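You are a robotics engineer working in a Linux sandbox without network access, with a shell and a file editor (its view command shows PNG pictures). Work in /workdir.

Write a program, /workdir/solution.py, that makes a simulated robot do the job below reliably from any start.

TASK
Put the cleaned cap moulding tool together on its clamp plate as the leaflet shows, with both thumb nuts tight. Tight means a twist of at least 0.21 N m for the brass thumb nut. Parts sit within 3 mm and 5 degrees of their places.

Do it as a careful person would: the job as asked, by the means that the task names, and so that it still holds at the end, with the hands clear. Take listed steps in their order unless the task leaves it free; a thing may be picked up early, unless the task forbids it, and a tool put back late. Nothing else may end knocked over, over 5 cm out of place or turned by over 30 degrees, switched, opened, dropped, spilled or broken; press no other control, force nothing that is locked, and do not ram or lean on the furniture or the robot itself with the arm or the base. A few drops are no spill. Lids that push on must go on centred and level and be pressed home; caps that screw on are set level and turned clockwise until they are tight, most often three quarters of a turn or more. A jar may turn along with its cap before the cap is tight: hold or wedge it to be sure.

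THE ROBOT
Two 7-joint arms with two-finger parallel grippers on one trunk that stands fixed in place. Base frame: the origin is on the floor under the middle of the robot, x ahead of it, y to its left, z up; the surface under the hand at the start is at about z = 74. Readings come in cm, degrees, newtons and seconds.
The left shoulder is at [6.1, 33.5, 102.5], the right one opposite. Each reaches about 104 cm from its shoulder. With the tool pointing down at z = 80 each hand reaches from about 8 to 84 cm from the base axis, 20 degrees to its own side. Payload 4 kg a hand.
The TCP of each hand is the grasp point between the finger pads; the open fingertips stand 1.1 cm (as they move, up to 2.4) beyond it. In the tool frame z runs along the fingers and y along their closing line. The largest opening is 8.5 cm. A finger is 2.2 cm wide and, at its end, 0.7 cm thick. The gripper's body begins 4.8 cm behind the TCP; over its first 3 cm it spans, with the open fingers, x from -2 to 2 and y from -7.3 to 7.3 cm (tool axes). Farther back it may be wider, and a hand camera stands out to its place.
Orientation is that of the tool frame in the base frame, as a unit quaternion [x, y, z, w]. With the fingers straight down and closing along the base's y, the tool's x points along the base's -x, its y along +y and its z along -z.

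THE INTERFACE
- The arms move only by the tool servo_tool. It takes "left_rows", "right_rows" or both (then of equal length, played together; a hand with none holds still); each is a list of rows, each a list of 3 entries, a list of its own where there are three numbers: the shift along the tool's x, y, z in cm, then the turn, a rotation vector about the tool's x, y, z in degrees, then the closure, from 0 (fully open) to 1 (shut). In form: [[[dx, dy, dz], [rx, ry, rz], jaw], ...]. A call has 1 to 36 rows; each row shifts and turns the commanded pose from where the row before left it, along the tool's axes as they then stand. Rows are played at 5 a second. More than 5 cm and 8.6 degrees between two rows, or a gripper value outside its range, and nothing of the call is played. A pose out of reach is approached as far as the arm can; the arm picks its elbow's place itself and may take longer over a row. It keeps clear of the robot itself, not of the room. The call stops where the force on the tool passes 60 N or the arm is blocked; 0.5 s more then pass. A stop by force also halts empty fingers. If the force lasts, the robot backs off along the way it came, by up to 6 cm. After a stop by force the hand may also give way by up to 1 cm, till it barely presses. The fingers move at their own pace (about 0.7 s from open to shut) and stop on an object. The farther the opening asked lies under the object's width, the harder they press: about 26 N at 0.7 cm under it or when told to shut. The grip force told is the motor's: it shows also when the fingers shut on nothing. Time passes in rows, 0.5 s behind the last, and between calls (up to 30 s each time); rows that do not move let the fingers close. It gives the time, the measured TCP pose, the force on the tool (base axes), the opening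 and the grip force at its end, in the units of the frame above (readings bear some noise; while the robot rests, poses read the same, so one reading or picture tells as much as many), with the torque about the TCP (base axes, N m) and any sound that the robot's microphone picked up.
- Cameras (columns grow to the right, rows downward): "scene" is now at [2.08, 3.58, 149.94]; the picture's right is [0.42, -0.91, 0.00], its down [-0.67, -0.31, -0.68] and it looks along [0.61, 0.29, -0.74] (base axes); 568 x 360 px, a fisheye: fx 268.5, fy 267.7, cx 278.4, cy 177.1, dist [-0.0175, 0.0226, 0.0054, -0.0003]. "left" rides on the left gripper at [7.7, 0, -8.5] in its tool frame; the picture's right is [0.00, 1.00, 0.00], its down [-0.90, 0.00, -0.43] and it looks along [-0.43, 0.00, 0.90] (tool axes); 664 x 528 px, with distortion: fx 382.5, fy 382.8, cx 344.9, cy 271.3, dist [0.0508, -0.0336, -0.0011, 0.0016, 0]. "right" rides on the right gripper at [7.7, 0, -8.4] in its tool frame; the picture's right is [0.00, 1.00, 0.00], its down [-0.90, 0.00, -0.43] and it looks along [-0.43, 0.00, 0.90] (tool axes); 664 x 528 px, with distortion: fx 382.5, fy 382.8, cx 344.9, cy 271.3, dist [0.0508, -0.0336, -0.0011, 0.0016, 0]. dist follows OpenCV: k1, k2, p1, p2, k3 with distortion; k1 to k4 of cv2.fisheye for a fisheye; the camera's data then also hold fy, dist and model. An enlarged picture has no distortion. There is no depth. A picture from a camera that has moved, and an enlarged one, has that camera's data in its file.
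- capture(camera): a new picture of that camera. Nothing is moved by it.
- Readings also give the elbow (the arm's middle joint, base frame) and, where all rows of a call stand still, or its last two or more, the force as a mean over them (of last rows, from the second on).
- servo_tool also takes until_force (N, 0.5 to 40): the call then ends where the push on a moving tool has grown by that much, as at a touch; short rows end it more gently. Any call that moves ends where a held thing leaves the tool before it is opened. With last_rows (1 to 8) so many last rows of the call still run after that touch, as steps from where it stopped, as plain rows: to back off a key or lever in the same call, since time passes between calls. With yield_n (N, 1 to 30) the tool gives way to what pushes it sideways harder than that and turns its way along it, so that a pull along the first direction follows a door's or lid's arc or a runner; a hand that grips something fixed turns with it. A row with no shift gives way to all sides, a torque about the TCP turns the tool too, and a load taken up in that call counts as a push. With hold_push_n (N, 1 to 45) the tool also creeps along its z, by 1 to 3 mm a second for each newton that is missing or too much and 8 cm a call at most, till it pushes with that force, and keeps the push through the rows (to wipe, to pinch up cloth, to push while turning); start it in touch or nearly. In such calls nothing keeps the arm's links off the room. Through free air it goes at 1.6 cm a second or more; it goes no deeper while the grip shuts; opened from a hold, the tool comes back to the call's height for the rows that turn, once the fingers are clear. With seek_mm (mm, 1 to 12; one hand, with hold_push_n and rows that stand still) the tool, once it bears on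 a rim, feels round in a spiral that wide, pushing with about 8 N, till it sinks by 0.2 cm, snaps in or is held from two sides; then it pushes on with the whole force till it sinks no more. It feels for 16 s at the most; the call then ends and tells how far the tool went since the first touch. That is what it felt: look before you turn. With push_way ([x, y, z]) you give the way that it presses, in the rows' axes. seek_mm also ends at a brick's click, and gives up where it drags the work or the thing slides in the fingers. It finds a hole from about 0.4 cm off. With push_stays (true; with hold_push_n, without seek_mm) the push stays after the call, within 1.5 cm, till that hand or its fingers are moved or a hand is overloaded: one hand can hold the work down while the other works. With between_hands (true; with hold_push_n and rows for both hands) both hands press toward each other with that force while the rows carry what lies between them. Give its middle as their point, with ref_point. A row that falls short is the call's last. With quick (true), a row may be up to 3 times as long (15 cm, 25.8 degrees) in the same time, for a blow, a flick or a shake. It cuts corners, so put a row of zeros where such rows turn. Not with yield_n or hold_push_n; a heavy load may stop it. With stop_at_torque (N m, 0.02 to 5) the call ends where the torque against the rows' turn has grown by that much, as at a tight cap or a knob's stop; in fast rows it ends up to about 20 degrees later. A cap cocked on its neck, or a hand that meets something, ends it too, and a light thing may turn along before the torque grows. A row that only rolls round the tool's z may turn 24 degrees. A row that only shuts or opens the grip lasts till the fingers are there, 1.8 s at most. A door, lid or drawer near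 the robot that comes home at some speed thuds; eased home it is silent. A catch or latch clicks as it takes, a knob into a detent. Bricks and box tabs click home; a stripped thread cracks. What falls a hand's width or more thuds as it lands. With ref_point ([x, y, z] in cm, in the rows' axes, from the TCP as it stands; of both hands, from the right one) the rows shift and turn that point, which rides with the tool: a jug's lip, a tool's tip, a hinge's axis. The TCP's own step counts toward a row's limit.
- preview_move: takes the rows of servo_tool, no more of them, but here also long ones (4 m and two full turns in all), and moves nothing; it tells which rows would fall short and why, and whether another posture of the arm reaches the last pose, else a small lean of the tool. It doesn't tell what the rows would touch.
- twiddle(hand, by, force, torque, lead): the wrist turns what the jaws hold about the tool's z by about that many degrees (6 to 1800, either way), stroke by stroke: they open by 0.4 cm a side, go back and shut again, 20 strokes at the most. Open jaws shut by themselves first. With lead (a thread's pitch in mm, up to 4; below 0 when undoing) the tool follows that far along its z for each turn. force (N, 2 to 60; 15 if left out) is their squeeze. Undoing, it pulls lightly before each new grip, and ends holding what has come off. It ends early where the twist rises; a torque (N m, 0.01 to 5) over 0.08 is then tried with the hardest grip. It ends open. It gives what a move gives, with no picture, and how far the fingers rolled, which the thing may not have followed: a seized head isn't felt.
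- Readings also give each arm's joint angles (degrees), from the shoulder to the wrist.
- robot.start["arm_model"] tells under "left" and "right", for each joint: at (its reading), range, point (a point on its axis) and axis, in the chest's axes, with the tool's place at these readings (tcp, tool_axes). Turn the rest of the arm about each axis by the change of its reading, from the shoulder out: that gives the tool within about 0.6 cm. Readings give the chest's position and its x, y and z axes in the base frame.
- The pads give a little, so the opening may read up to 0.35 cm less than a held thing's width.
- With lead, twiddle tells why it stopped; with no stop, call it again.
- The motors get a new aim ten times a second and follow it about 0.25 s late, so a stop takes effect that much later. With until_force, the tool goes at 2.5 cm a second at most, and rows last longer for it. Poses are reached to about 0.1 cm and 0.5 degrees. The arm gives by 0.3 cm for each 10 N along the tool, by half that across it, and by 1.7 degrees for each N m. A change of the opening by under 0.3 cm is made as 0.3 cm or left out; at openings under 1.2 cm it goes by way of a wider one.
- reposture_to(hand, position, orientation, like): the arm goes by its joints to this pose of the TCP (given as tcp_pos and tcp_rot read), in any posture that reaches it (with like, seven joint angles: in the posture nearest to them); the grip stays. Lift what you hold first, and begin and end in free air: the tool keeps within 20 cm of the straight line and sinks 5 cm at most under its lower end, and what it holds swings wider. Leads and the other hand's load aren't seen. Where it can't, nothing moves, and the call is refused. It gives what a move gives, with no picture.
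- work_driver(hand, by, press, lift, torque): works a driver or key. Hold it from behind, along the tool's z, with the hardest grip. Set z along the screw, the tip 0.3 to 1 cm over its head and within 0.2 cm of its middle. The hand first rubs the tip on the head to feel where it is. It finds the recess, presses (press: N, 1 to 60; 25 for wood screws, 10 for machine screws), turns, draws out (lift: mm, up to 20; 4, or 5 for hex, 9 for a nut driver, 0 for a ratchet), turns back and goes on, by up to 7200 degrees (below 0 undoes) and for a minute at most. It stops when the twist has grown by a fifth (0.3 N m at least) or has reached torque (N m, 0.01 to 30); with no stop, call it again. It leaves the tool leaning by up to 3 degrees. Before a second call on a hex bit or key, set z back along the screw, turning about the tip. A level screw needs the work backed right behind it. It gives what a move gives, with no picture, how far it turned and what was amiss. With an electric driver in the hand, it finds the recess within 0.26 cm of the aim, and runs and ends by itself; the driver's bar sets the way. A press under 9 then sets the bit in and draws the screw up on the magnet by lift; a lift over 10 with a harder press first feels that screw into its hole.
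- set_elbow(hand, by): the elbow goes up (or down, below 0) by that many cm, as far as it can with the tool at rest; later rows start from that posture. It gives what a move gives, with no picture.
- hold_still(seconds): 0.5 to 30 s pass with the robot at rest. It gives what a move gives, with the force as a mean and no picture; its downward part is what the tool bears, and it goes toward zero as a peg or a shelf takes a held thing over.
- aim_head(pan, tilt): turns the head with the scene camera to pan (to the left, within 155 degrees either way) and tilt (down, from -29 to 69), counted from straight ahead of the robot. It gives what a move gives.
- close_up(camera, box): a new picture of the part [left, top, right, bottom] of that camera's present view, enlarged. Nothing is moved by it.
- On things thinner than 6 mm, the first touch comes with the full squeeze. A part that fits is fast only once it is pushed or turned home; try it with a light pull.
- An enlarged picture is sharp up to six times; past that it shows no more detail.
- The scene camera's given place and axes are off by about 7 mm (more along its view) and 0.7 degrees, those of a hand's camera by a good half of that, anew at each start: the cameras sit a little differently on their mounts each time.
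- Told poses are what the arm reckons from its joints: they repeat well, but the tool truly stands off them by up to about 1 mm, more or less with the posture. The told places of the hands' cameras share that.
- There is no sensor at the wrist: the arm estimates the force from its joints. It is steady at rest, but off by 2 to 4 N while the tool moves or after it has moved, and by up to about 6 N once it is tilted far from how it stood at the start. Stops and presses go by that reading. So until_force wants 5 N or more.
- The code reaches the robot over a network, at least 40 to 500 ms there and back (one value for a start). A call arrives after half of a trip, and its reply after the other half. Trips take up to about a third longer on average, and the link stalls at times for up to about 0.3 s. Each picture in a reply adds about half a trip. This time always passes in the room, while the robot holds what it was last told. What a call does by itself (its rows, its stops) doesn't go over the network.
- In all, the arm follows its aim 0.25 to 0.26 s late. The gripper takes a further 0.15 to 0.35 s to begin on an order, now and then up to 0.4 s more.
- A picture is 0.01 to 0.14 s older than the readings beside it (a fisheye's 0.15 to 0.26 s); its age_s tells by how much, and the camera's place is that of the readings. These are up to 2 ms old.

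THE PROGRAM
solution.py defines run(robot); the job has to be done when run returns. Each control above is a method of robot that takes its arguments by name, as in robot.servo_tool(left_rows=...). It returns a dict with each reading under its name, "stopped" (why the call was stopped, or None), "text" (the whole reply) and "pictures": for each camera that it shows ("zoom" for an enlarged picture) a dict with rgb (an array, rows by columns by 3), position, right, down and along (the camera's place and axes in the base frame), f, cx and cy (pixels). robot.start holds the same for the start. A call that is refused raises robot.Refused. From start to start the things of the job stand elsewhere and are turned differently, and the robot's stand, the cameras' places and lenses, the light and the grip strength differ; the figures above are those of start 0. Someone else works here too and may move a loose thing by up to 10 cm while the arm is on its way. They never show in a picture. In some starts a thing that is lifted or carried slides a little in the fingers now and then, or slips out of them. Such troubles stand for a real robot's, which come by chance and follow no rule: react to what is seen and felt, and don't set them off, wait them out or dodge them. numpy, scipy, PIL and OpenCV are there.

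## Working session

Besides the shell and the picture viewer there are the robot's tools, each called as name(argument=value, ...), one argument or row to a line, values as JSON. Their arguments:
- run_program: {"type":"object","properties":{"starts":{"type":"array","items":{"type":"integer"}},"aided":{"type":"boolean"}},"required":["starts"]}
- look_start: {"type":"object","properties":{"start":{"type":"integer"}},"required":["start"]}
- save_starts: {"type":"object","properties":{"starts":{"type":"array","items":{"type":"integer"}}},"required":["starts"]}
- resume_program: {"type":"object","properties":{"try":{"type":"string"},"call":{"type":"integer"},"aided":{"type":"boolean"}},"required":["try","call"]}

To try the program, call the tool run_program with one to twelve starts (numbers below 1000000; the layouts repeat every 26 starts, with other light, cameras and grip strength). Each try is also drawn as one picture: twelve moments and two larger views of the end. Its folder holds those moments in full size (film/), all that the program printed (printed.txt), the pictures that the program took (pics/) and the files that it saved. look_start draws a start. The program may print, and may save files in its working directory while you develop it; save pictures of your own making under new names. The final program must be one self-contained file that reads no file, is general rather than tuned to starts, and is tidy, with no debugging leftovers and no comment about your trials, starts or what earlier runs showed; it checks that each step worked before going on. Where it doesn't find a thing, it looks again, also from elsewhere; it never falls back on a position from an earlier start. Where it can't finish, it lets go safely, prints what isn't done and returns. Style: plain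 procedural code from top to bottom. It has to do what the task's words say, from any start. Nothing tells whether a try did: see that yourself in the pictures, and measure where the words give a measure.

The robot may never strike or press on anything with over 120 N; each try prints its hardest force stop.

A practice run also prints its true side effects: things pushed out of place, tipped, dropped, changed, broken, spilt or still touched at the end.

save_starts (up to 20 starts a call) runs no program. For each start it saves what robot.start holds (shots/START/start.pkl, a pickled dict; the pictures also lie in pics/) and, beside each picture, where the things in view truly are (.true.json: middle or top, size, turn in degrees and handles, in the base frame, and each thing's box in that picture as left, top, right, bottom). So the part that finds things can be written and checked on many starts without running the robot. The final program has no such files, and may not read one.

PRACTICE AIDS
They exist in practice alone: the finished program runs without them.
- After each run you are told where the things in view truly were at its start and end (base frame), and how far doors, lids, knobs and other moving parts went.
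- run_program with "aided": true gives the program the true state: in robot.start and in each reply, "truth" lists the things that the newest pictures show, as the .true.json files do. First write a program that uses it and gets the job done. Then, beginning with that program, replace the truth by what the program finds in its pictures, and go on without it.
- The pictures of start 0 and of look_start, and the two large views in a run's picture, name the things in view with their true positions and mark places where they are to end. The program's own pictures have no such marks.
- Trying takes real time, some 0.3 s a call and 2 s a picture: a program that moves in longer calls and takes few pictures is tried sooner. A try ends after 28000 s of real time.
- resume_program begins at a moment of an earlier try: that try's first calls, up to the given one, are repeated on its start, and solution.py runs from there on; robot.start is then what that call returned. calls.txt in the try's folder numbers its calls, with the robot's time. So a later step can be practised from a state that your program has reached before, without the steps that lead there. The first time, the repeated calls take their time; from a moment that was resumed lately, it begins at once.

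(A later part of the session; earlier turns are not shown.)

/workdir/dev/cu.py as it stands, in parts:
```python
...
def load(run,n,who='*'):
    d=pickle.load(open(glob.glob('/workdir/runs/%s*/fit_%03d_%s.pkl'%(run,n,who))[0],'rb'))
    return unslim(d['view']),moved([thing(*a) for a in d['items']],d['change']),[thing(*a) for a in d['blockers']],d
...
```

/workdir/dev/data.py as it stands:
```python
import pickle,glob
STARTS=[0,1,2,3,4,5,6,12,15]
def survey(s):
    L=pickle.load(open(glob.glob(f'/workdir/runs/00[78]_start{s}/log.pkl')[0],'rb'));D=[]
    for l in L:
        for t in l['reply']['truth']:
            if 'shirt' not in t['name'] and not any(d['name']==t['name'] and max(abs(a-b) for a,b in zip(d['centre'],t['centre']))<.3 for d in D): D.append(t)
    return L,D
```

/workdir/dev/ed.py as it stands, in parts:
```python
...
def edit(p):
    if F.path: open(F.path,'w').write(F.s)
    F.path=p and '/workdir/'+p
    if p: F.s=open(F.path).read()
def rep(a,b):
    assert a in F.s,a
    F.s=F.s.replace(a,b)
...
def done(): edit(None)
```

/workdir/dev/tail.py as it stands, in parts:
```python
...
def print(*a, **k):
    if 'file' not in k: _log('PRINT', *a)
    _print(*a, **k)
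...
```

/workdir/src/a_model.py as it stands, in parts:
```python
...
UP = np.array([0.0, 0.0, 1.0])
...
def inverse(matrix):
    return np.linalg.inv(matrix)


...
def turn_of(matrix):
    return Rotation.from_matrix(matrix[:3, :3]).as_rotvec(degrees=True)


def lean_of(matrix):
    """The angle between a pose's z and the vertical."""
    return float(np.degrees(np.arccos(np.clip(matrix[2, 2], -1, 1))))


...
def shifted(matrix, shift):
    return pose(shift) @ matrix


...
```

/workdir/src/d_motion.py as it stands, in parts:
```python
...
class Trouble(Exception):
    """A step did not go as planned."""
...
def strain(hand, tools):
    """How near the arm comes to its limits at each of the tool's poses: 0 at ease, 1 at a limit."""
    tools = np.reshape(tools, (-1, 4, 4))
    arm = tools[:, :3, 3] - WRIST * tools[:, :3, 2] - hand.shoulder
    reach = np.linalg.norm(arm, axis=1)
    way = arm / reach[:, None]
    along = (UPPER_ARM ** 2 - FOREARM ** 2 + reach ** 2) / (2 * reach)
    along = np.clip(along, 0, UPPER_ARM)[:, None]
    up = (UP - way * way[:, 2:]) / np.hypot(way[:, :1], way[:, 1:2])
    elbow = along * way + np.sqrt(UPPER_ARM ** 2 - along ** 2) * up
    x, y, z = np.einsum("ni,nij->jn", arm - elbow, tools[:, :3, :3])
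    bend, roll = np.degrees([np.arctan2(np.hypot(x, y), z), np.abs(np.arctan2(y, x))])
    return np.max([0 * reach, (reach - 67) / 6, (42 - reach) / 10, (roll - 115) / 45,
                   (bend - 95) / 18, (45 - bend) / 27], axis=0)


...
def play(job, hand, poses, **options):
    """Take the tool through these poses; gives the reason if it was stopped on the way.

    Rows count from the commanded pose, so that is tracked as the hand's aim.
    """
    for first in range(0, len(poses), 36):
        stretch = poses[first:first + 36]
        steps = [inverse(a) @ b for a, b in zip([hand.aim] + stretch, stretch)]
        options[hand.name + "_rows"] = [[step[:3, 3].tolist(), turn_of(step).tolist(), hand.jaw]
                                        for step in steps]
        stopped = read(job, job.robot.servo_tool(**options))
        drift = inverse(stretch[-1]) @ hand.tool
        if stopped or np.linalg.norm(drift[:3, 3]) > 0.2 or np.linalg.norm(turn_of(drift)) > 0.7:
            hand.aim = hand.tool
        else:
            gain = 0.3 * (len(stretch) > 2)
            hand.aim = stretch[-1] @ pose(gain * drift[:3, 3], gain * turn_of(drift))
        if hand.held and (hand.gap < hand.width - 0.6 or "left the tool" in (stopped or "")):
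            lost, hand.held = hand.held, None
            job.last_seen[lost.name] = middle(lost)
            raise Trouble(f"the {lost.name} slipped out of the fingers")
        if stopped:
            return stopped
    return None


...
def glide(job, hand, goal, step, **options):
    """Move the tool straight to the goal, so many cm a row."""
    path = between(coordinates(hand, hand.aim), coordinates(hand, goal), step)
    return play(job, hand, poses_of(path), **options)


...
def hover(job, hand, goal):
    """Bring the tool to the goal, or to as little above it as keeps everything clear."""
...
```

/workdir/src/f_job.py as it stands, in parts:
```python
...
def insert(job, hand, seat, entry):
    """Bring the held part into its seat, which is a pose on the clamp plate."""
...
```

```bash
cd /workdir; cat src/b_vision.py
```

```text
# ----------------------------------------------------------------- pictures


def told_pose(picture):
    axes = np.array([picture["right"], picture["down"], picture["along"]]).T
    return pose(picture["position"], Rotation.from_matrix(axes).as_rotvec(degrees=True))


def make_view(picture, hand, tool, gap):
    """Undistort a picture of a hand's camera and prepare its edges."""
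    rgb, f = picture["rgb"], picture["f"]
    centre = np.array([picture["cx"], picture["cy"]])
    if "dist" in picture:
        lens = np.array([[f, 0, centre[0]], [0, picture["fy"], centre[1]], [0, 0, 1]])
        ideal = np.array([[f, 0, centre[0]], [0, f, centre[1]], [0, 0, 1]])
        maps = cv2.initUndistortRectifyMap(lens, np.array(picture["dist"], float), None, ideal,
                                           rgb.shape[1::-1], cv2.CV_32FC1)
        rgb = cv2.remap(rgb, *maps, cv2.INTER_LINEAR, borderMode=cv2.BORDER_REPLICATE)
    view = Record(hand=hand, tool=tool, gap=gap, told=told_pose(picture))
    return with_edges(view, rgb, f, centre)


def shrunk(view, point):
    """A small copy of a view, for a rough search around that point."""
    factor = 25 / scale_at(view, point)
    if factor >= 1:
        return view
    rgb = cv2.resize(view.rgb, None, fx=factor, fy=factor, interpolation=cv2.INTER_AREA)
    return with_edges(view, rgb, view.f * factor, (view.centre + 0.5) * factor - 0.5)


def with_edges(view, rgb, f, centre):
    soft = cv2.GaussianBlur(np.sqrt(rgb.astype(np.float32) / 255), (0, 0), 0.9)
    dx, dy = (cv2.Sobel(soft, cv2.CV_32F, *order, scale=0.125) for order in ((1, 0), (0, 1)))
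    power = (dx * dx + dy * dy).sum(2)
    faint = 3 * np.sqrt(np.median(power[:300:3, ::3])) + 0.002
    # Edge directions as doubled angles, so that dark-to-light and light-to-dark agree.
    field = np.dstack([(dx * dx - dy * dy).sum(2), 2 * (dx * dy).sum(2)])
    field /= (power + faint ** 2)[..., None]
    return Record(hand=view.hand, tool=view.tool, gap=view.gap, told=view.told, f=f, centre=centre,
                  rgb=rgb, soft=soft, field=field.astype(np.float32), faint=faint, labels=None)


def camera_of(view):
    return view.told @ view.hand.mount


def project(view, points):
    local = carry(inverse(camera_of(view)), points)
    return view.centre + view.f * local[..., :2] / np.maximum(local[..., 2:], 0.5)


def scale_at(view, point):
    """Pixels for each cm at that point."""
    return view.f / np.linalg.norm(point - camera_of(view)[:3, 3])


def in_frame(view, pixels, margin=4):
    return np.all((pixels > margin) & (pixels < np.array(view.rgb.shape[1::-1]) - 1 - margin), -1)


def sample(image, pixels):
    pixels = pixels.astype(np.float32)
    return cv2.remap(image, pixels[..., 0], pixels[..., 1], cv2.INTER_LINEAR)


def tints_of(rgb):
    red, green, blue = np.moveaxis(np.log(rgb.astype(np.float32) + 6), -1, 0)
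    return np.stack([red - green, blue - green, green], -1)


def mat_tint(views):
    """The colour of the green mat in these views, which serves as the white balance."""
    tints = np.vstack([tints_of(view.rgb[:300:4, ::4]).reshape(-1, 3) for view in views])
    return np.median(tints[(tints[:, 0] < -0.04) & (tints[:, 1] < 0.04) & (tints[:, 2] > 4)], 0)


def labels_of(view):
    """The nearest tint for each pixel; the hand's own fingers count as unseen."""
    if view.labels is None:
        tints = tints_of(view.soft ** 2 * 255) - view.hand.white
        weights = np.float32([1, 1, 0.15])
        errors = [(((tints - np.float32(tint)) * weights) ** 2).sum(2) for tint in TINTS.values()]
        view.labels = np.argmin(errors, axis=0).astype(np.uint8)
        for block in hand_blocks(view.gap)[:8] + [(-2, 2, -7.5, 7.5, -6, -4.3)]:
            spans = [(a - 0.2, b + 0.2) for a, b in zip(block[::2], block[1::2])]
            corners = np.stack(np.meshgrid(*spans), -1).reshape(-1, 3)
            pixels = project(view, carry(view.tool, corners)).astype(np.int32)
            cv2.fillConvexPoly(view.labels, cv2.convexHull(pixels), UNSEEN)
    return view.labels


def label_at(view, points):
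    pixels = project(view, points)
    inside = in_frame(view, pixels)
    x, y = np.where(inside[..., None], np.round(pixels), 0).astype(int).T
    return np.where(inside, labels_of(view)[y, x].T, UNSEEN)


# ------------------------------------------------- fitting models to pictures


def hidden(view, points, things):
    """For each point, whether one of the things hides it in this view."""
    rays = camera_of(view)[:3, 3] - points
    rays /= np.linalg.norm(rays, axis=1)[:, None]
    probes = points[:, None] + rays[:, None] * np.geomspace(0.06, 12, 40)[:, None]
    return (distances(things, probes.reshape(-1, 3), 0.1) < -0.012).reshape(-1, 40).any(1)


def seen_edges(view, items, blockers):
    """The edge points and tangents of the things, less those that are hidden in this view."""
    eye = camera_of(view)[:3, 3]
    scale = scale_at(view, middle(items[0]))
    spacing = max(0.1, 4 / scale, items[0].shape.radius / 30)
    points, tangents = joined([edges(item, eye, spacing, item.shape.bevel * scale > 4)
                               for item in items])
    keep = in_frame(view, project(view, points))
    keep[keep] = ~hidden(view, points[keep], items + blockers)
    return points[keep], tangents[keep]


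def normals_of(view, points, tangents):
    pixels = project(view, points)
    along = project(view, points + 0.01 * tangents) - pixels
    along /= np.linalg.norm(along, axis=1)[:, None] + 1e-9
    return pixels, along[:, ::-1] * (-1, 1)


def pixel_slopes(view, points):
    """How the pixel of each point changes as the point moves: points by 2 by 3."""
    camera = camera_of(view)
    local = carry(inverse(camera), points)
    across = camera[:3, :2].T[None] - (local[:, :2] / local[:, 2:])[..., None] * camera[:3, 2]
    return across * (view.f / local[:, 2])[:, None, None]


def edge_scores(view, points, tangents, shifts):
    """For each shift of the points, the sum of their agreement with the picture's edges."""
    pixels, normals = normals_of(view, points, tangents)
    doubled = np.c_[normals[:, 0] ** 2 - normals[:, 1] ** 2, 2 * normals[:, 0] * normals[:, 1]]
    moves = shifts @ pixel_slopes(view, points).reshape(-1, 3).T
    tried = pixels + moves.reshape(len(shifts), -1, 2)
    return sample(view.field, tried).reshape(len(shifts), -1) @ doubled.astype(np.float32).ravel()


def edge_offsets(view, points, tangents, reach):
    """For each point, the offset in pixels to the picture's nearest clear edge across it.

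    Also gives how that offset changes as the point moves, and whether an edge was found.
    """
    pixels, normals = normals_of(view, points, tangents)
    steps = np.arange(-reach - 2, reach + 3)
    across = pixels[:, None] + normals[:, None] * steps[:, None]
    along = (normals[:, ::-1] * (1, -1))[:, None]
    profile = sum(sample(view.soft, across + step * along) for step in (-1.2, 0, 1.2)) / 3
    slope = np.linalg.norm(profile[:, 2:] - profile[:, :-2], axis=2) / 2
    before, here, after = slope[:, :-2], slope[:, 1:-1], slope[:, 2:]
    nearness = np.exp(-2 * (steps[2:-2] / reach) ** 2)
    is_peak = (here >= before) & (here > after)
    merit = np.where(is_peak, here / (here + 2 * view.faint) * nearness, 0)
    best = np.arange(len(points)), merit.argmax(1)
    bend = np.minimum(before[best] - 2 * here[best] + after[best], -1e-6)
    offsets = steps[2:-2][best[1]] + 0.5 * (before[best] - after[best]) / bend
    found = (merit[best] > 0) & (here[best] > 0.7 * view.faint) & in_frame(view, pixels, reach + 3)
    slopes = np.einsum("ni,nij->nj", normals, pixel_slopes(view, points))
    return np.where(found, offsets, 0), slopes, found


def edge_terms(view, points, tangents, reach):
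    """Offsets and slopes of edge_offsets, weighted for a robust least-squares step."""
    offsets, slopes, found = edge_offsets(view, points, tangents, reach)
    noise = 0.3 + 0.006 * scale_at(view, points.mean(0))
    weights = found / (1 + (offsets / max(noise, reach / 4)) ** 2) * min(1, 40 / len(points))
    weights = np.sqrt(weights) / noise
    return offsets * weights, slopes * weights[:, None]


def twist_slopes(slopes, points, centre):
    """Slopes for a shift and for a turn in degrees about the centre."""
    return np.c_[slopes, np.radians(np.cross(points - centre, slopes))]


def twist(values, centre):
    return pose(centre + values[:3], values[3:]) @ pose(-centre)


def quality(views, curves, change):
    """The mean agreement of the curves, moved by that change, with the pictures' edges."""
    in_place = np.zeros((1, 3))
    total = sum(edge_scores(view, carry(change, points), tangents @ change[:3, :3].T, in_place)[0]
                for view, (points, tangents) in zip(views, curves) if len(points))
    return float(total / (10 + sum(len(points) for points, _ in curves)))


def blockers_in(view, blockers):
    return list(blockers) + finger_things(view.tool, view.gap)


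def refine(views, items, slack, blockers=(), reach=0.1, frame=None):
    """Fit a rigid group of things to the pictures' edges; gives its change of pose and the quality.

    The slack is how far it may plausibly move: along and about x, y and z of the frame.
    """
    centre, values = middle(items[0]), np.zeros(6)
    axes = np.eye(6) if frame is None else np.kron(np.eye(2), frame[:3, :3])
    stiffness = axes @ np.diag(1 / np.array(slack, float) ** 2) @ axes.T
    curves = [seen_edges(view, items, blockers_in(view, blockers)) for view in views]
    for narrowing in (1, 1, 0.7, 0.5, 0.4, 0.3, 0.3):
        change = twist(values, centre)
        matrix, vector = stiffness.copy(), -stiffness @ values
        for view, (points, tangents) in zip(views, curves):
            if len(points) > 5:
                points = carry(change, points)
                pixels = max(2, round(reach * narrowing * scale_at(view, centre)))
                offsets, slopes = edge_terms(view, points, tangents @ change[:3, :3].T, pixels)
                slopes = twist_slopes(slopes, points, centre + values[:3])
                matrix += slopes.T @ slopes
                vector += slopes.T @ offsets
        values += np.linalg.solve(matrix, vector)
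    change = twist(values, centre)
    return change, quality(views, curves, change)


def grid(spans, step):
    """Shifts on a grid that reaches so far along x, y and z."""
    axes = [np.arange(-int(span / step), int(span / step) + 1) * step for span in spans]
    return np.stack(np.meshgrid(*axes), -1).reshape(-1, 3)


def best_shift(views, items, shifts, blockers=()):
    """The shift at which the things agree best with the pictures, and that agreement."""
    scores, count = np.zeros(len(shifts)), 10
    for view in views:
        points, tangents = seen_edges(view, items, list(blockers))
        if view.labels is not None and len(points):
            keep = label_at(view, points) != UNSEEN
            points, tangents = points[keep], tangents[keep]
        if len(points):
            stride = 1 + len(points) // 300
            scores += stride * edge_scores(view, points[::stride], tangents[::stride], shifts)
            count += len(points)
    return shifts[scores.argmax()], scores.max() / count
```

```bash
cd /workdir; cat dev/tp2.py; cat dev/build.py; cat dev/tail.py; cat dev/drop.py; cat dev/ed.py; cat dev/pics.py
```

```text
"""offline: plan chains for parts lying on their side at random places"""
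import sys;sys.path.insert(0,'/workdir/dev')
from tp import *
def chain(job,item,seat,entry):
    o='';name=item.name;level=seat[2,3]
    for k in range(5):
        ways=ways_to_take(job,item);m=plan_seating(job,item,ways,seat,entry)
        if m: return o+' '+desc(m,item),k
        m=plan_relay(job,item,ways)
        if not m:
            p=plan_push(job,item,seat,entry)
            if not p: return o+' NO PLAN',9
            o+=' PUSH %s;'%p.shift[:2];item.at=shifted(item.at,p.shift);continue
        o+=' RELAY '+desc(m,item)+' L%d;'%(lean_of(m.goal))
        item.at=m.goal if lean_of(m.goal)>45 else resting(thing(name,pose(m.goal[:3,3])@heading_of(m.goal)),hull(thing(name,m.goal))[:,2].min())
    return o+' LOOP',9
s=int(sys.argv[1]);rng=np.random.default_rng(s);job=surveyed(s)
for name,seats,level,entry in STEPS:
    for x in seats:
        seat=pose((x,0,level));item=choose(job,name,seat)[0];res=[];t=time.time()
        for k in range(0 if is_plate(item.shape) else int(sys.argv[2])):
            while 1:
                p=np.array([rng.uniform(42,78),rng.uniform(-35,35),0]) if len(sys.argv)<5 else job.assembly[0].at[:3,3]*(1,1,0)+(rng.uniform(-9,9),rng.uniform(-16,16),0);lean=rng.choice([90,90,180]) if item.shape.tiers and not item.shape.two_way and name not in('ejector pin','sprue bush') else 90
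                if name=='ejector pin': lean=93.7
                if name=='sprue bush': lean=80
                if name=='core insert' and lean==90: lean=106
                if name=='cavity insert' and lean==90: lean=rng.choice([90,73])
                item.at=pose(p)@spin(rng.uniform(0,360))@pose(turn=(0,lean,0) if item.shape.tiers or rng.random()<.5 else (90,0,0))@pose(-UP*item.shape.height/2)
                L=levels_under(Record(**{**vars(job),"loose":without(job.loose,item)}),p,item.shape)
                if len(L)>1: continue
                item.at=resting(item,L[0])
                if distances(without(known(job),item),hull(item),3).min()>.2: break
            d='%s L%d h%d'%(middle(item),lean,np.degrees(np.arctan2(item.at[1,2],item.at[0,2])))
            o,n=chain(job,item,seat,entry);res.append(n)
            if n>int(sys.argv[3]) or 'PUSH' in o: print('   ',d,o[:150])
        if res: print(name,x,res,'%.0fs'%(time.time()-t),flush=True)
        job.loose=without(job.loose,item);item.at=job.assembly[0].at@seat;job.assembly.append(item)
"""build.py [final] [resume=RUN:PART[:SEARCHCALL]] [last=N] [calls=N] [nodraw] [extra=file]"""
import sys,glob,pickle
s=''.join(open(f).read() for f in sorted(glob.glob('/workdir/src/[a-z]_*.py')))
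o=dict((a.split('=')+[True])[:2] for a in sys.argv[1:])
if 'final' not in o:
    R=None
    if 'resume' in o:
        r,k,*c=o['resume'].split(':');R=(r+'*',int(k));f=glob.glob('/workdir/runs/%s/job_%02d.pkl'%R)[0]
        print('resume try',f.split('/')[3],'call',c or pickle.load(open(f,'rb'))[1]);R+=tuple(map(int,c))
    s+='\nRESUME=%r;LAST=%s;DRAW=%s;RES=%s;CALLS=%s\n'%(R,o.get('last',99),'nodraw' not in o,'res' in o,o.get('calls',9999))
    if 'extra' in o: s+=open(o['extra']).read()
    s+=open('/workdir/dev/tail.py').read()
compile(s,'s','exec');open('/workdir/solution.py','w').write(s)


# ================= dev tail (never in the final file) =================
import pickle as _pk, time as _tm, traceback as _tb
_D = Record(n=0, log=open("log.txt", "w", buffering=1), k=0, t=0, views=[], job=None, tag='')
np.set_printoptions(suppress=True, precision=2, linewidth=170)
import builtins
def _log(*a): builtins.print('%4d %6.1f' % (_D.n, _D.t), *a, file=_D.log)
class _Proxy:
    def __init__(s, r): s.r = r; s.start = r.start; s.Refused = r.Refused
    def __getattr__(s, name):
        def f(**k):
            _D.n += 1; _D.calls = getattr(_D, 'calls', 0) + 1
            if _D.calls > CALLS: raise SystemExit('call budget')
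            r = getattr(s.r, name)(**k); _D.t = r.get('time', _D.t); _D.reply = r
            if name == 'hold_still': _log('    still Mz', r['left_moment'][2], r['right_moment'][2])
            elif r['stopped'] or name in ('twiddle',) or 'seek_mm' in k or 'hold_push_n' in k:
                h = 'left' if 'left_rows' in k or k.get('hand') == 'left' else 'right'
                _log('   ', name, {a: b for a, b in k.items() if 'rows' not in a and a != 'push_way'}, 'STOP', (r['stopped'] or '')[:90].replace('the force on the tool changed by as much as was asked; the comm','touch'), '| F', r[h + '_ft_force'], 'M', r[h + '_moment'], 'z', r[h + '_tcp_pos'], 'gap', r[h + '_finger_gap'],
                     '|', ' / '.join(l for l in r['text'].split('\n') if not l.startswith(('left_', 'right_', 'chest', 'head', 'time', 'left joints', 'right joints', 'stopped in')))[:300])
            return r
        return f
def _draw(v, items, blockers, tag):
    im = np.ascontiguousarray(v.rgb.copy())
    for it in items:
        P, _ = seen_edges(v, [it], [b for b in list(items) + list(blockers) if b is not it] + finger_things(v.tool, v.gap))
        for u in project(v, P) if len(P) else []: cv2.circle(im, tuple(np.round(u * 16).astype(int).tolist()), 12, (255, 0, 255), -1, cv2.LINE_AA, 4)
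    cv2.putText(im, tag, (4, 16), 0, .55, (255, 0, 0), 2)
    cv2.imwrite('fit_%03d_%s.jpg' % (_D.n, tag.split()[0]), im[..., ::-1], [1, 88])
def _slim(v): return dict(hand=v.hand.name, mount=v.hand.mount, white=v.hand.white, tool=v.tool, gap=v.gap, told=v.told, f=v.f, centre=v.centre, png=cv2.imencode('.webp', v.rgb, [cv2.IMWRITE_WEBP_QUALITY, 95])[1])
_refine = refine
def refine(views, items, slack, blockers=(), reach=0.1, frame=None):
    import sys
    who = sys._getframe(1).f_code.co_name
    change, score = _refine(views, items, slack, blockers, reach, frame)
    if who != 'match':
        c = middle(items[0]); d = carry(change, c) - c; r = turn_of(change); F = views[0].tool[:3, :3]
        _log('  fit %-16s %-14s q%.2f d(tool)' % (who, items[0].name, score), d @ F, 'r', r @ F, 'px/cm %d' % scale_at(views[0], c))
        _pk.dump(dict(view=_slim(views[0]), items=[(i.name, i.at) for i in items], blockers=[(i.name, i.at) for i in blockers if i.name in SHAPES], slack=slack, change=change, who=who, frame=frame), open('fit_%03d_%s.pkl' % (_D.n, who), 'wb'))
        if DRAW: _draw(views[0], moved(items, change), blockers, '%s %s %.2f' % (who, items[0].name, score))
    return change, score
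def _wrap(name, before=None, after=None):
    g = globals()[name]
    def f(*a, **k):
        if before: before(*a, **k)
        r = g(*a, **k)
        if after: after(r, *a, **k)
        return r
    globals()[name] = f
def _co(hand, T): return np.round(coordinates(hand, T), 1)
_wrap('pick', lambda job, item, m: _log('PICK', item.name, middle(item), 'lean %.0f' % lean_of(item.at), m.hand.name, 'cost %.1f k%.1f t%d' % (m.cost, m.grip.contact, m.grip.tilt), _co(m.hand, item.at @ m.source @ m.grip.at)[3:5], '->', _co(m.hand, m.goal @ m.grip.at)),
      lambda r, job, item, m: _log('  gap', m.hand.gap, 'w', m.grip.width, 'hold err', (m.hand.hold @ m.grip.at)[:3, 3], 'elbow', _D.reply.get(m.hand.name + "_elbow"), 'J', _D.reply.get(m.hand.name + '_joint angles')))
_wrap('release', lambda job, hand: _log('  release', hand.held.name, 'in frame', carry(inverse(job.assembly[0].at), hand.held.at[:3, 3]), 'F', _D.reply.get(hand.name + "_ft_force"), 'gap', hand.gap))
_wrap('survey', None, lambda r, job: _log('survey', ' '.join('%s(%.0f,%.0f%s)%.2f' % (''.join(w[:2] for w in i.name.split()), *middle(i)[:2], ' L%d' % lean_of(i.at) if lean_of(i.at) > 3 else '', i.merit) for i in job.loose), 'clamp', job.assembly[0].at[:3, 3], turn_of(job.assembly[0].at)))
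def _res(r, job, hand, goal, step, **k):
    if RES and not r and step < 1: _log('   res', (hand.tool[:3, 3] - goal[:3, 3]), turn_of(hand.tool @ inverse(goal)), 'F', _D.reply.get(hand.name + "_ft_force"))
_wrap('glide', None, _res)
_print = builtins.print
def print(*a, **k):
    if 'file' not in k: _log('PRINT', *a)
    _print(*a, **k)
_wrap('search', lambda job, name, *a: _log('SEARCH', name, job.last_seen.get(name)), lambda r, job, name, *a: _log('  found', r and [(middle(r), round(lean_of(r.at)), round(r.merit, 2))]))
_wrap('plan_push', None, lambda r, job, i, *a: _log('PUSH', i.name, middle(i), r and (r.hand.name, _co(r.hand, r.start), r.shift)))
_wrap('inspect', None, lambda r, job, name, p, *a: _log('  INSPECT', p[:3, 3], r and (middle(r), round(lean_of(r.at)), round(r.score, 2), round(r.merit, 2))))
_wrap('lowest_hold', None, lambda r, job, hand, seat, c: r[2, 3] > seat[2, 3] and _log('  stand-off', round(r[2, 3] - seat[2, 3], 2)))
_sweep = sweep
def sweep(*a, **k):
    V = _sweep(*a, **k); _pk.dump([_slim(v) for v in V], open('sweep_%03d.pkl' % _D.n, 'wb')); return V
_search = search
def search(job, name, *a):
    robot, job.robot = job.robot, None
    _pk.dump((job, name), open('search_%03d.pkl' % _D.n, 'wb')); job.robot = robot
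    return _search(job, name, *a)
_wrap('height_over_seat', None, lambda r, *a: _log('  SEAT', a[2], r))
_wrap('set_down', lambda job, hand, g: _log('SETDOWN', hand.held.name, g[:3, 3], 'lean %.0f' % lean_of(g)))
_wrap('measure_held', lambda job, hand, v: setattr(_D, 'hold', hand.hold), lambda r, job, hand, v: _log('  hold moved', hand.hold[:3, 3] - _D.hold[:3, 3], turn_of(hand.hold @ inverse(_D.hold))))
def _save(job, name, seat, *a):
    _D.k += 1; _log('== part', _D.k, name, seat[0, 3], 'cpu %.0f' % _tm.process_time())
    robot, job.robot = job.robot, None
    _pk.dump((job, _D.n), open('job_%02d.pkl' % _D.k, 'wb')); job.robot = robot
_wrap('fit_part', _save)
_run, _begin, _survey, _fit = run, begin, survey, fit_part
def begin(robot):
    if not RESUME: return _begin(robot)
    import glob
    if len(RESUME) == 2: job, _D.n = _pk.load(open(glob.glob('/workdir/runs/%s/job_%02d.pkl' % RESUME)[0], 'rb'))
    else: job, _D.n = _pk.load(open(glob.glob('/workdir/runs/%s/search_%03d.pkl' % RESUME[::2])[0], 'rb'))[0], RESUME[2]
    job.robot = robot
    if 'left_tcp_pos' in robot.start: read(job, robot.start)
    for h in job.hands: h.aim = getattr(h, 'aim', h.tool); h.failed = getattr(h, 'failed', [])
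    if not isinstance(job.last_seen, dict): job.last_seen = {}
    for i in job.loose + job.assembly: i.shape = SHAPES[i.name]
    return job
def survey(job):
    if not RESUME: _survey(job)
def fit_part(job, name, seat, *a):
    if (RESUME and _D.k + 1 < RESUME[1]) or _D.k >= LAST: _D.k += 1; return True
    return _fit(job, name, seat, *a)
def run(robot):
    try: _run(_Proxy(robot))
    except BaseException as e:
        _log(_tb.format_exc()); print('ERR', repr(e))
    _log('end cpu %.0f' % _tm.process_time())

# dev stress test: let parts fall once each, to exercise the recovery
_rng = None; _dropped = set(); _line_up0 = line_up; _fit0 = fit_part
def line_up(job, hand, seat, clear):
    global _rng
    if _rng is None: _rng = np.random.default_rng(int(abs(job.assembly[0].at[:3, 3].sum()) * 1000))
    item = hand.held
    if _D.k not in _dropped:
        _dropped.add(_D.k)
        if _rng.random() < (0.2 if item.shape.size else 0.7):
            mode = _rng.choice(['route', 'route', 'over'])
            goal = over_seat(job, hand, seat, clear + 1.5)
            if is_plate(item.shape):
                aside = job.assembly[0].at[:3, 1] * 9; goal = shifted(goal, -aside * np.sign(aside[0]))
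            path = route(job, hand, [coordinates(hand, hand.aim), coordinates(hand, goal)], 0)
            n = len(path) if mode == 'over' else int(_rng.integers(2, len(path)))
            play(job, hand, path[:n])
            _log('DROP', item.name, mode, n, len(path), middle(item))
            job.last_seen[item.name], hand.held = middle(item), None
            hand.jaw = 1 - (hand.width + 0.5) / FULL_GAP
            play(job, hand, (path[n:n + 3] + [path[-1]] * 3)[:3] if n < len(path) - 3 else [hand.aim] * 2)
            raise Trouble('dropped on purpose')
    return _line_up0(job, hand, seat, clear)
def fit_part(job, name, seat, entry):
    try: _fit0(job, name, seat, entry)
    except Trouble as t:
        _log('FAILED', name, t)
        if SHAPES[name].size: raise
        let_go(job); job.loose = [i for i in job.loose if i.name != name or lean_of(i.at) < 10]
        COUNTS[name] -= 1
"""tiny edit helper: from ed import *; edit('src/x.py'); rep(a,b); between(a,b,new); done()"""
class F: path=None; s=''
def edit(p):
    if F.path: open(F.path,'w').write(F.s)
    F.path=p and '/workdir/'+p
    if p: F.s=open(F.path).read()
def rep(a,b):
    assert a in F.s,a
    F.s=F.s.replace(a,b)
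def span(a,b,new):
    i=F.s.index(a);j=F.s.index(b,i+1) if b else len(F.s);F.s=F.s[:i]+new+F.s[j:]
def done(): edit(None)
"""pics.py RUN firstcall lastcall [cols] [width] -> /tmp/a.png : the pictures taken in those calls"""
import sys,glob,cv2,numpy as np
d=glob.glob('/workdir/runs/%s*'%sys.argv[1])[0];a,b=int(sys.argv[2]),int(sys.argv[3])
cols=int(sys.argv[4]) if len(sys.argv)>4 else 4;w=int(sys.argv[5]) if len(sys.argv)>5 else 400
calls=[l.split() for l in open(d+'/calls.txt')]
shots=[int(c[0]) for c in calls if c[3] in('capture','close_up')]
files=sorted((f for f in glob.glob(d+'/pics/*.png') if not f.split('/')[-1].startswith('000')),key=lambda f:int(f.split('/')[-1].split('_')[0]))
assert len(files)==len(shots),(len(files),len(shots))
T=[]
for c,f in zip(shots,files):
    if a<=c<=b:
        im=cv2.resize(cv2.imread(f),(w,int(w*.795)),interpolation=cv2.INTER_AREA);cv2.putText(im,'%d %s'%(c,f.split('/')[-1][:-4]),(4,16),0,.55,(0,0,255),2);T.append(im)
while len(T)%cols:T.append(T[0]*0)
cv2.imwrite('/tmp/a.png',np.vstack([np.hstack(T[i:i+cols]) for i in range(0,len(T),cols)]))
```

```bash
cd /workdir; python dev/pics.py 025_start53 384 470 6 1800; ls runs/025_start53/pics | tail -50 | tr '\n' ' '
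```

```text
443_zoom.json 443_zoom.png 445_zoom.json 445_zoom.png 447_zoom.json 447_zoom.png 452_zoom.json 452_zoom.png 470_right.json 470_right.png 472_right.json 472_right.png 474_right.json 474_right.png 476_right.json 476_right.png 479_zoom.json 479_zoom.png 481_zoom.json 481_zoom.png 483_zoom.json 483_zoom.png 485_zoom.json 485_zoom.png 490_zoom.json 490_zoom.png 501_right.json 501_right.png 503_right.json 503_right.png 505_right.json 505_right.png 507_right.json 507_right.png 510_zoom.json 510_zoom.png 512_zoom.json 512_zoom.png 514_zoom.json 514_zoom.png 516_zoom.json 516_zoom.png 520_zoom.json 520_zoom.png 531_zoom.json 531_zoom.png 536_zoom.json 536_zoom.png 560_zoom.json 560_zoom.png 
```

```bash
cd /workdir; python dev/pics.py 025_start53 390 470 5 260; python - <<'E'
import json,numpy as np
for n in ('452_zoom','490_zoom','520_zoom'):
    j=json.load(open('/workdir/runs/025_start53/pics/%s.json'%n));print(n,{k:j[k] for k in ('position','right','down','along')})
E
```

```text
452_zoom {'position': [45.1, -11.07, 83.87], 'right': [-0.6228, 0.7793, -0.0689], 'down': [0.2944, 0.315, 0.9023], 'along': [0.7248, 0.5417, -0.4256]}
490_zoom {'position': [47.72, -12.84, 92.01], 'right': [0.7092, -0.7037, 0.043], 'down': [-0.6306, -0.6604, -0.4076], 'along': [0.3153, 0.2619, -0.9122]}
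520_zoom {'position': [55.15, -16.41, 92.56], 'right': [0.9878, 0.0474, -0.1484], 'down': [-0.0181, -0.9113, -0.4114], 'along': [-0.1548, 0.409, -0.8993]}
```

View /tmp/a.png

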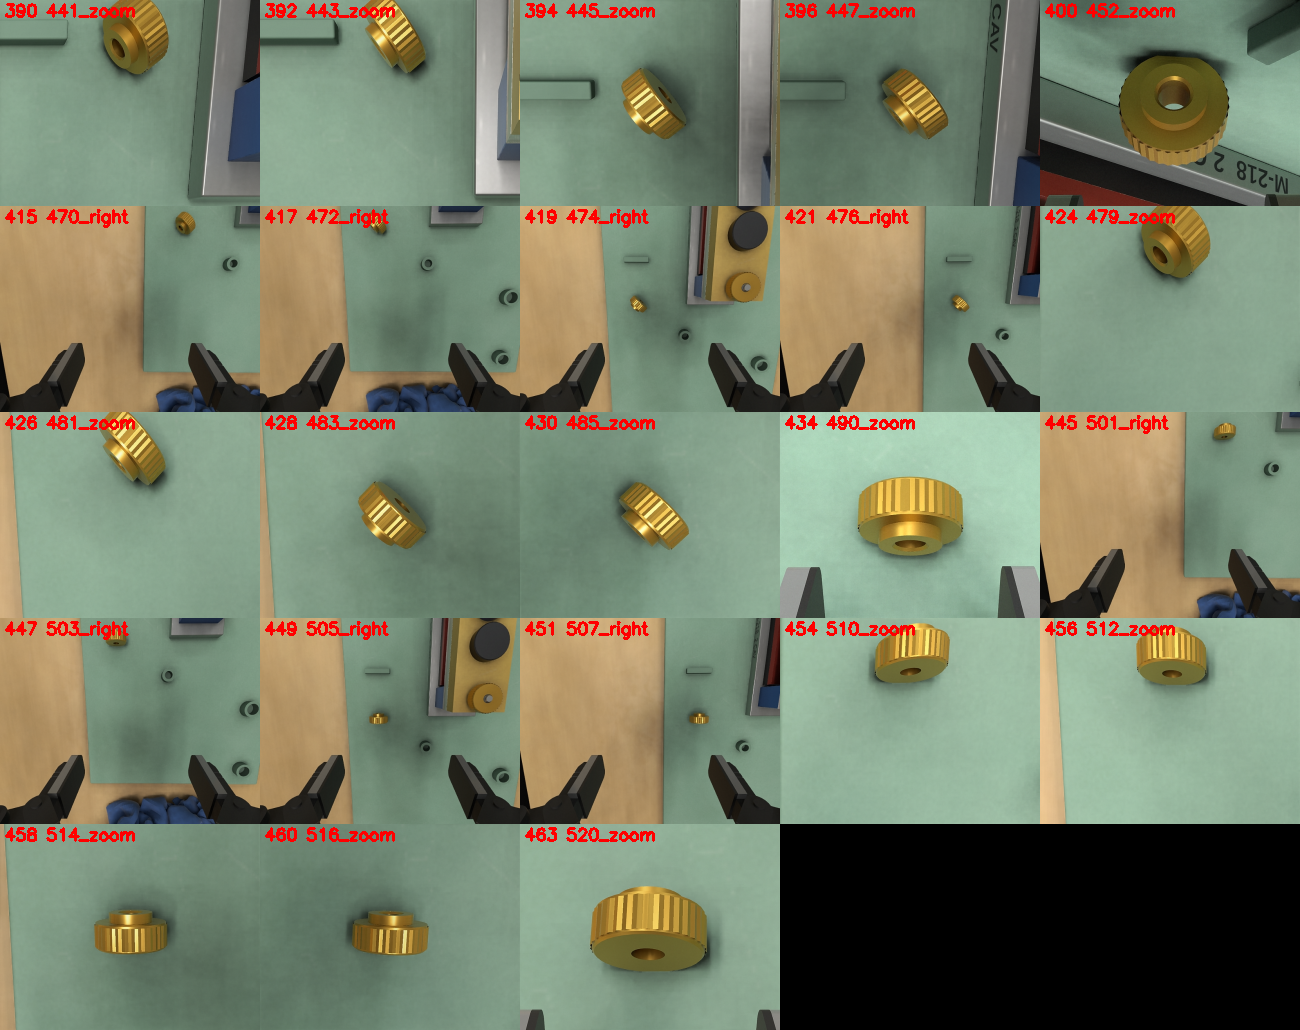

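```bash
cd /workdir; cp -r src /tmp/src_bak_v1; cat dev/tp.py; python - <<'E'
import sys;sys.path.insert(0,'dev')
from ed import *
edit('src/d_motion.py')
rep('''    return np.max([0 * reach, (reach - 67) / 6, (42 - reach) / 10, (roll - 115) / 45,
                   (bend - 95) / 18, (45 - bend) / 27], axis=0)
''','''    yaw = np.abs(np.angle((tools[:, :2, 0] @ (-1, -1j)) / (arm[:, :2] @ (1, 1j)), deg=True))
    return np.max([0 * reach, (reach - 67) / 6, (42 - reach) / 10, (roll - 115) / 45,
                   (45 - yaw) / 25, (bend - 95) / 18, (45 - bend) / 27], axis=0)
''')
rep('''        options[hand.name + "_rows"] =''','''        if np.linalg.norm(steps[0][:3, 3]) > 4.95 or np.linalg.norm(turn_of(steps[0])) > 8.5:
            return "it fell short of its way"
        options[hand.name + "_rows"] =''')
edit('src/f_job.py')
rep('''    item = hand.held
    hover(job, hand, goal @ inverse(hand.hold))
    glide(job, hand, shifted(goal @ inverse(hand.hold), -0.1 * UP), 0.15, until_force=5)
''','''    item, tool = hand.held, goal @ inverse(hand.hold)
    hover(job, hand, tool)
    if np.linalg.norm((hand.tool - tool)[:2, 3]) > 1 or lean_of(inverse(tool) @ hand.tool) > 6:
        hand.failed.append(tool)
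        raise Trouble(f"the arm does not reach the spot for the {item.name}")
    glide(job, hand, shifted(tool, -0.1 * UP), 0.15, until_force=5)
''')
done()
E
ls /tmp/*.pkl | head -30
```

```text
"""offline planner test: plans every step on surveyed layouts"""
import sys,os,time,pickle,glob
sys.path.insert(0,'/workdir/dev')
src=''.join(open(f).read() for f in sorted(glob.glob('/workdir/src/[a-z]_*.py')))
exec(compile(src,'sol','exec'))
from data import *
np.set_printoptions(suppress=True,precision=1,linewidth=170)
def tcp(r,h): return pose(r[h+'_tcp_pos'],Rotation.from_quat(r[h+'_tcp_rot']).as_rotvec(degrees=True))
def surveyed(s):
    f=f'/tmp/job{s}.pkl'
    if os.path.exists(f):
        job=pickle.load(open(f,'rb'))
        for h in job.hands: h.failed=[]
        return job
    global sweep_bench
    job=begin(Record(start=pickle.load(open(f'/workdir/shots/{s}/start.pkl','rb'))));L,D=survey_log(s)
    H={h.name:h for h in job.hands}
    sweep_bench=lambda job,*a:[make_view(l['pic'],H[l['hand']],tcp(l['last'],l['hand']),l['last'][l['hand']+'_finger_gap']) for l in L]
    SURVEY(job);job.robot=None;pickle.dump(job,open(f,'wb'));return job
survey_log=survey;g={};exec(compile(src,'sol','exec'),globals());SURVEY=survey
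def desc(m,item):
    a=coordinates(m.hand,item.at@m.source@m.grip.at);b=coordinates(m.hand,m.goal@m.grip.at)
    return '%s c%.1f(g%.1f k%.1f) y%d t%d>y%d t%d'%(m.hand.name[0],m.cost,m.grip.cost,m.grip.contact,a[3],round(a[4]),b[3],round(b[4]))
if __name__=='__main__':
  for s in eval(sys.argv[1]):
    job=surveyed(s);print('start',s);T=time.time()
    for name,seats,level,entry in STEPS:
        for x in seats:
            seat=pose((x,0,level));o='';t=time.time();cost=0
            for k in range(4):
                item=choose(job,name,seat)[0]
                ways=ways_to_take(job,item);m=plan_seating(job,item,ways,seat,entry)
                if m: o+=' '+desc(m,item);cost+=m.cost;break
                m=plan_relay(job,item,ways);cost+=10
                if not m: o+=' NO PLAN';break
                o+=' RELAY '+desc(m,item)+' to %s lean %d;'%(m.goal[:3,3],lean_of(m.goal))
                item.at=m.goal if lean_of(m.goal)>45 else resting(thing(name,pose(m.goal[:3,3])@spin(coordinates(m.hand,m.goal@DOWN)[3])),hull(thing(name,m.goal))[:,2].min())
            if cost>float(sys.argv[2]): print('  %-15s %.1fs %s'%(name,time.time()-t,middle(item)),o)
            job.loose=[i for i in job.loose if i is not item];item.at=job.assembly[0].at@seat;job.assembly.append(item)
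    print('  total %.0fs'%(time.time()-T))
/tmp/cal0.pkl
/tmp/cal1.pkl
/tmp/cal12.pkl
/tmp/cal15.pkl
/tmp/cal2.pkl
/tmp/cal3.pkl
/tmp/cal4.pkl
/tmp/cal5.pkl
/tmp/cal6.pkl
/tmp/job0.pkl
/tmp/job1.pkl
/tmp/job12.pkl
/tmp/job15.pkl
/tmp/job2.pkl
/tmp/job3.pkl
/tmp/job4.pkl
/tmp/job5.pkl
/tmp/job6.pkl
```

```bash
cd /workdir; export OMP_NUM_THREADS=1; (timeout 500 python dev/tp.py "[0,1,2,3,4,5,6,12,15]" 5 > /tmp/tp_new.txt 2>&1 &) ; timeout 500 python dev/tp2.py 0 4 3 > /tmp/tp2_new.txt 2>&1; cat /tmp/tp_new.txt | cut -c1-200; cat /tmp/tp2_new.txt | cut -c1-200
```

```text
start 0
  total 31s
start 1
  cavity insert   2.7s [50.6 -8.2 76.1]  RELAY l c6.2(g5.9 k0.7) y75 t50>y89 t-40 to [40.2 -2.  75.6] lean 89; r c0.8(g0.0 k1.4) y-89 t0>y-90 t0
  cavity insert   2.0s [40.2 -1.  75.6]  r c5.4(g4.6 k1.2) y-90 t-40>y-90 t50
  thumb nut       3.7s [52.2 -9.  75.8]  RELAY r c0.1(g0.0 k1.5) y-89 t0>y-90 t0 to [52.2 -9.  75.1] lean 0; l c0.0(g0.0 k1.5) y89 t0>y89 t0
  total 32s
start 2
  total 31s
start 3
  stripper ring   2.1s [ 78.3 -24.5  75.2]  r c9.2(g6.0 k0.7) y-172 t5>y-90 t50
  thumb nut       3.2s [ 53.4 -21.8  75.8]  RELAY r c6.9(g4.5 k1.3) y-164 t-1>y-90 t-40 to [52.2 -8.9 75.2] lean 10; r c0.1(g0.0 k1.5) y-90 t0>y-90 t0
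  total 28s
start 4
  thumb nut       3.4s [45.2  1.  74.7]  RELAY r c0.1(g0.0 k1.5) y-89 t0>y-90 t0 to [45.2  1.  73.9] lean 0; l c0.5(g0.0 k1.5) y89 t0>y89 t0
  total 33s
start 5
  total 35s
start 6
  thumb nut       4.9s [52.2 -9.  75.8]  RELAY r c0.1(g0.0 k1.5) y-90 t0>y-89 t0 to [52.2 -9.  75.1] lean 0; l c0.0(g0.0 k1.5) y90 t0>y90 t0
  total 41s
start 12
  stripper ring   5.1s [ 67.9 -14.9  75.6]  RELAY r c10.6(g7.9 k0.6) y-183 t9>y-45 t50 to [52.3 -4.  75.3] lean 9; r c2.6(g1.9 k0.8) y-90 t10>y-104 t10
  total 35s
start 15
  cavity insert   2.7s [ 52.8 -20.1  76.1]  RELAY r c5.7(g4.5 k0.7) y-90 t-40>y-269 t50 to [52.2 -7.9 76.7] lean 90; r c0.9(g0.0 k1.4) y-89 t0>y-89 t0
  cavity insert   3.0s [52.2 -9.  76.7]  r c5.6(g4.6 k1.2) y-269 t-40>y-89 t50
  thumb nut       4.8s [52.2 -9.  75.8]  RELAY r c0.2(g0.0 k1.5) y-89 t0>y-89 t0 to [52.2 -9.  75.1] lean 0; l c0.0(g0.0 k1.5) y90 t0>y90 t0
  total 36s
riser block -9 [0, 0, 1, 1] 11s
riser block 9 [1, 1, 0, 1] 8s
    [44.8 10.7 74.6] L93 h98  PUSH [-0.4  3. ]; RELAY l c9.4(g7.0 k1.0) y278 t-34>y90 t-30 L89; l c4.4(g4.0 k1.6) y90 t-40>y75 t50
ejector pin -3.6 [0, 2, 1, 0] 24s
    [45.1 14.6 74.6] L93 h-75  NO PLAN
ejector pin 3.6 [1, 1, 1, 9] 32s
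return spring -6 [0, 0, 1, 1] 16s
return spring 6 [1, 1, 0, 1] 16s
    [70.4  4.  76.2] L180 h-159  PUSH [1.6 9.9]; RELAY l c6.1(g5.2 k0.9) y95 t50>y270 t-40 L89; r c6.7(g4.7 k0.6) y-89 t50>y-44 t-40
core insert -3.6 [1, 1, 1, 2] 42s
core insert 3.6 [1, 1, 1, 1] 22s
stripper ring -3.6 [0, 0, 0, 0] 11s
    [ 52.3 -19.   76.5] L90 h-109  NO PLAN
stripper ring 3.6 [0, 1, 9, 0] 75s
    [70.4  7.5 75.9] L80 h68  PUSH [  2.2 -13.8]; RELAY r c7.9(g6.3 k0.6) y-111 t50>y-89 t40 L90; r c6.0(g4.6 k0.7) y-269 t50>y-29 t-40
sprue bush 0 [0, 1, 2, 0] 59s
cavity insert -3.6 [1, 0, 0, 0] 17s
cavity insert 3.6 [1, 0, 1, 0] 27s
locating ring 0 [0, 0, 0, 1] 10s
thumb nut -9 [1, 1, 2, 2] 23s
thumb nut 9 [1, 2, 1, 2] 24s
```

```bash
cd /workdir; sed -n 180,215p runs/025_start58/calls.txt; python dev/pics.py 025_start58 183 212 4 330
```

```text
180 454.9 s servo_tool
181 457.6 s servo_tool
182 458.1 s close_up
183 460.9 s servo_tool
184 463.3 s servo_tool
185 463.8 s capture
186 465.9 s servo_tool
187 468.0 s servo_tool
188 470.1 s servo_tool
189 473.2 s servo_tool
190 475.4 s servo_tool
191 477.7 s servo_tool
192 478.2 s capture
193 480.4 s servo_tool
194 480.9 s capture
195 483.4 s servo_tool
196 483.9 s capture
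197 486.1 s servo_tool
198 486.6 s capture
199 490.0 s servo_tool
200 492.4 s servo_tool
201 492.8 s capture
202 495.2 s servo_tool
203 495.8 s capture
204 498.2 s servo_tool
205 498.7 s capture
206 500.9 s servo_tool
207 501.4 s capture
208 517.5 s servo_tool
209 519.6 s servo_tool
210 520.1 s capture
211 522.2 s servo_tool
212 524.4 s servo_tool
213 526.5 s servo_tool
214 529.5 s servo_tool
215 529.9 s capture
```

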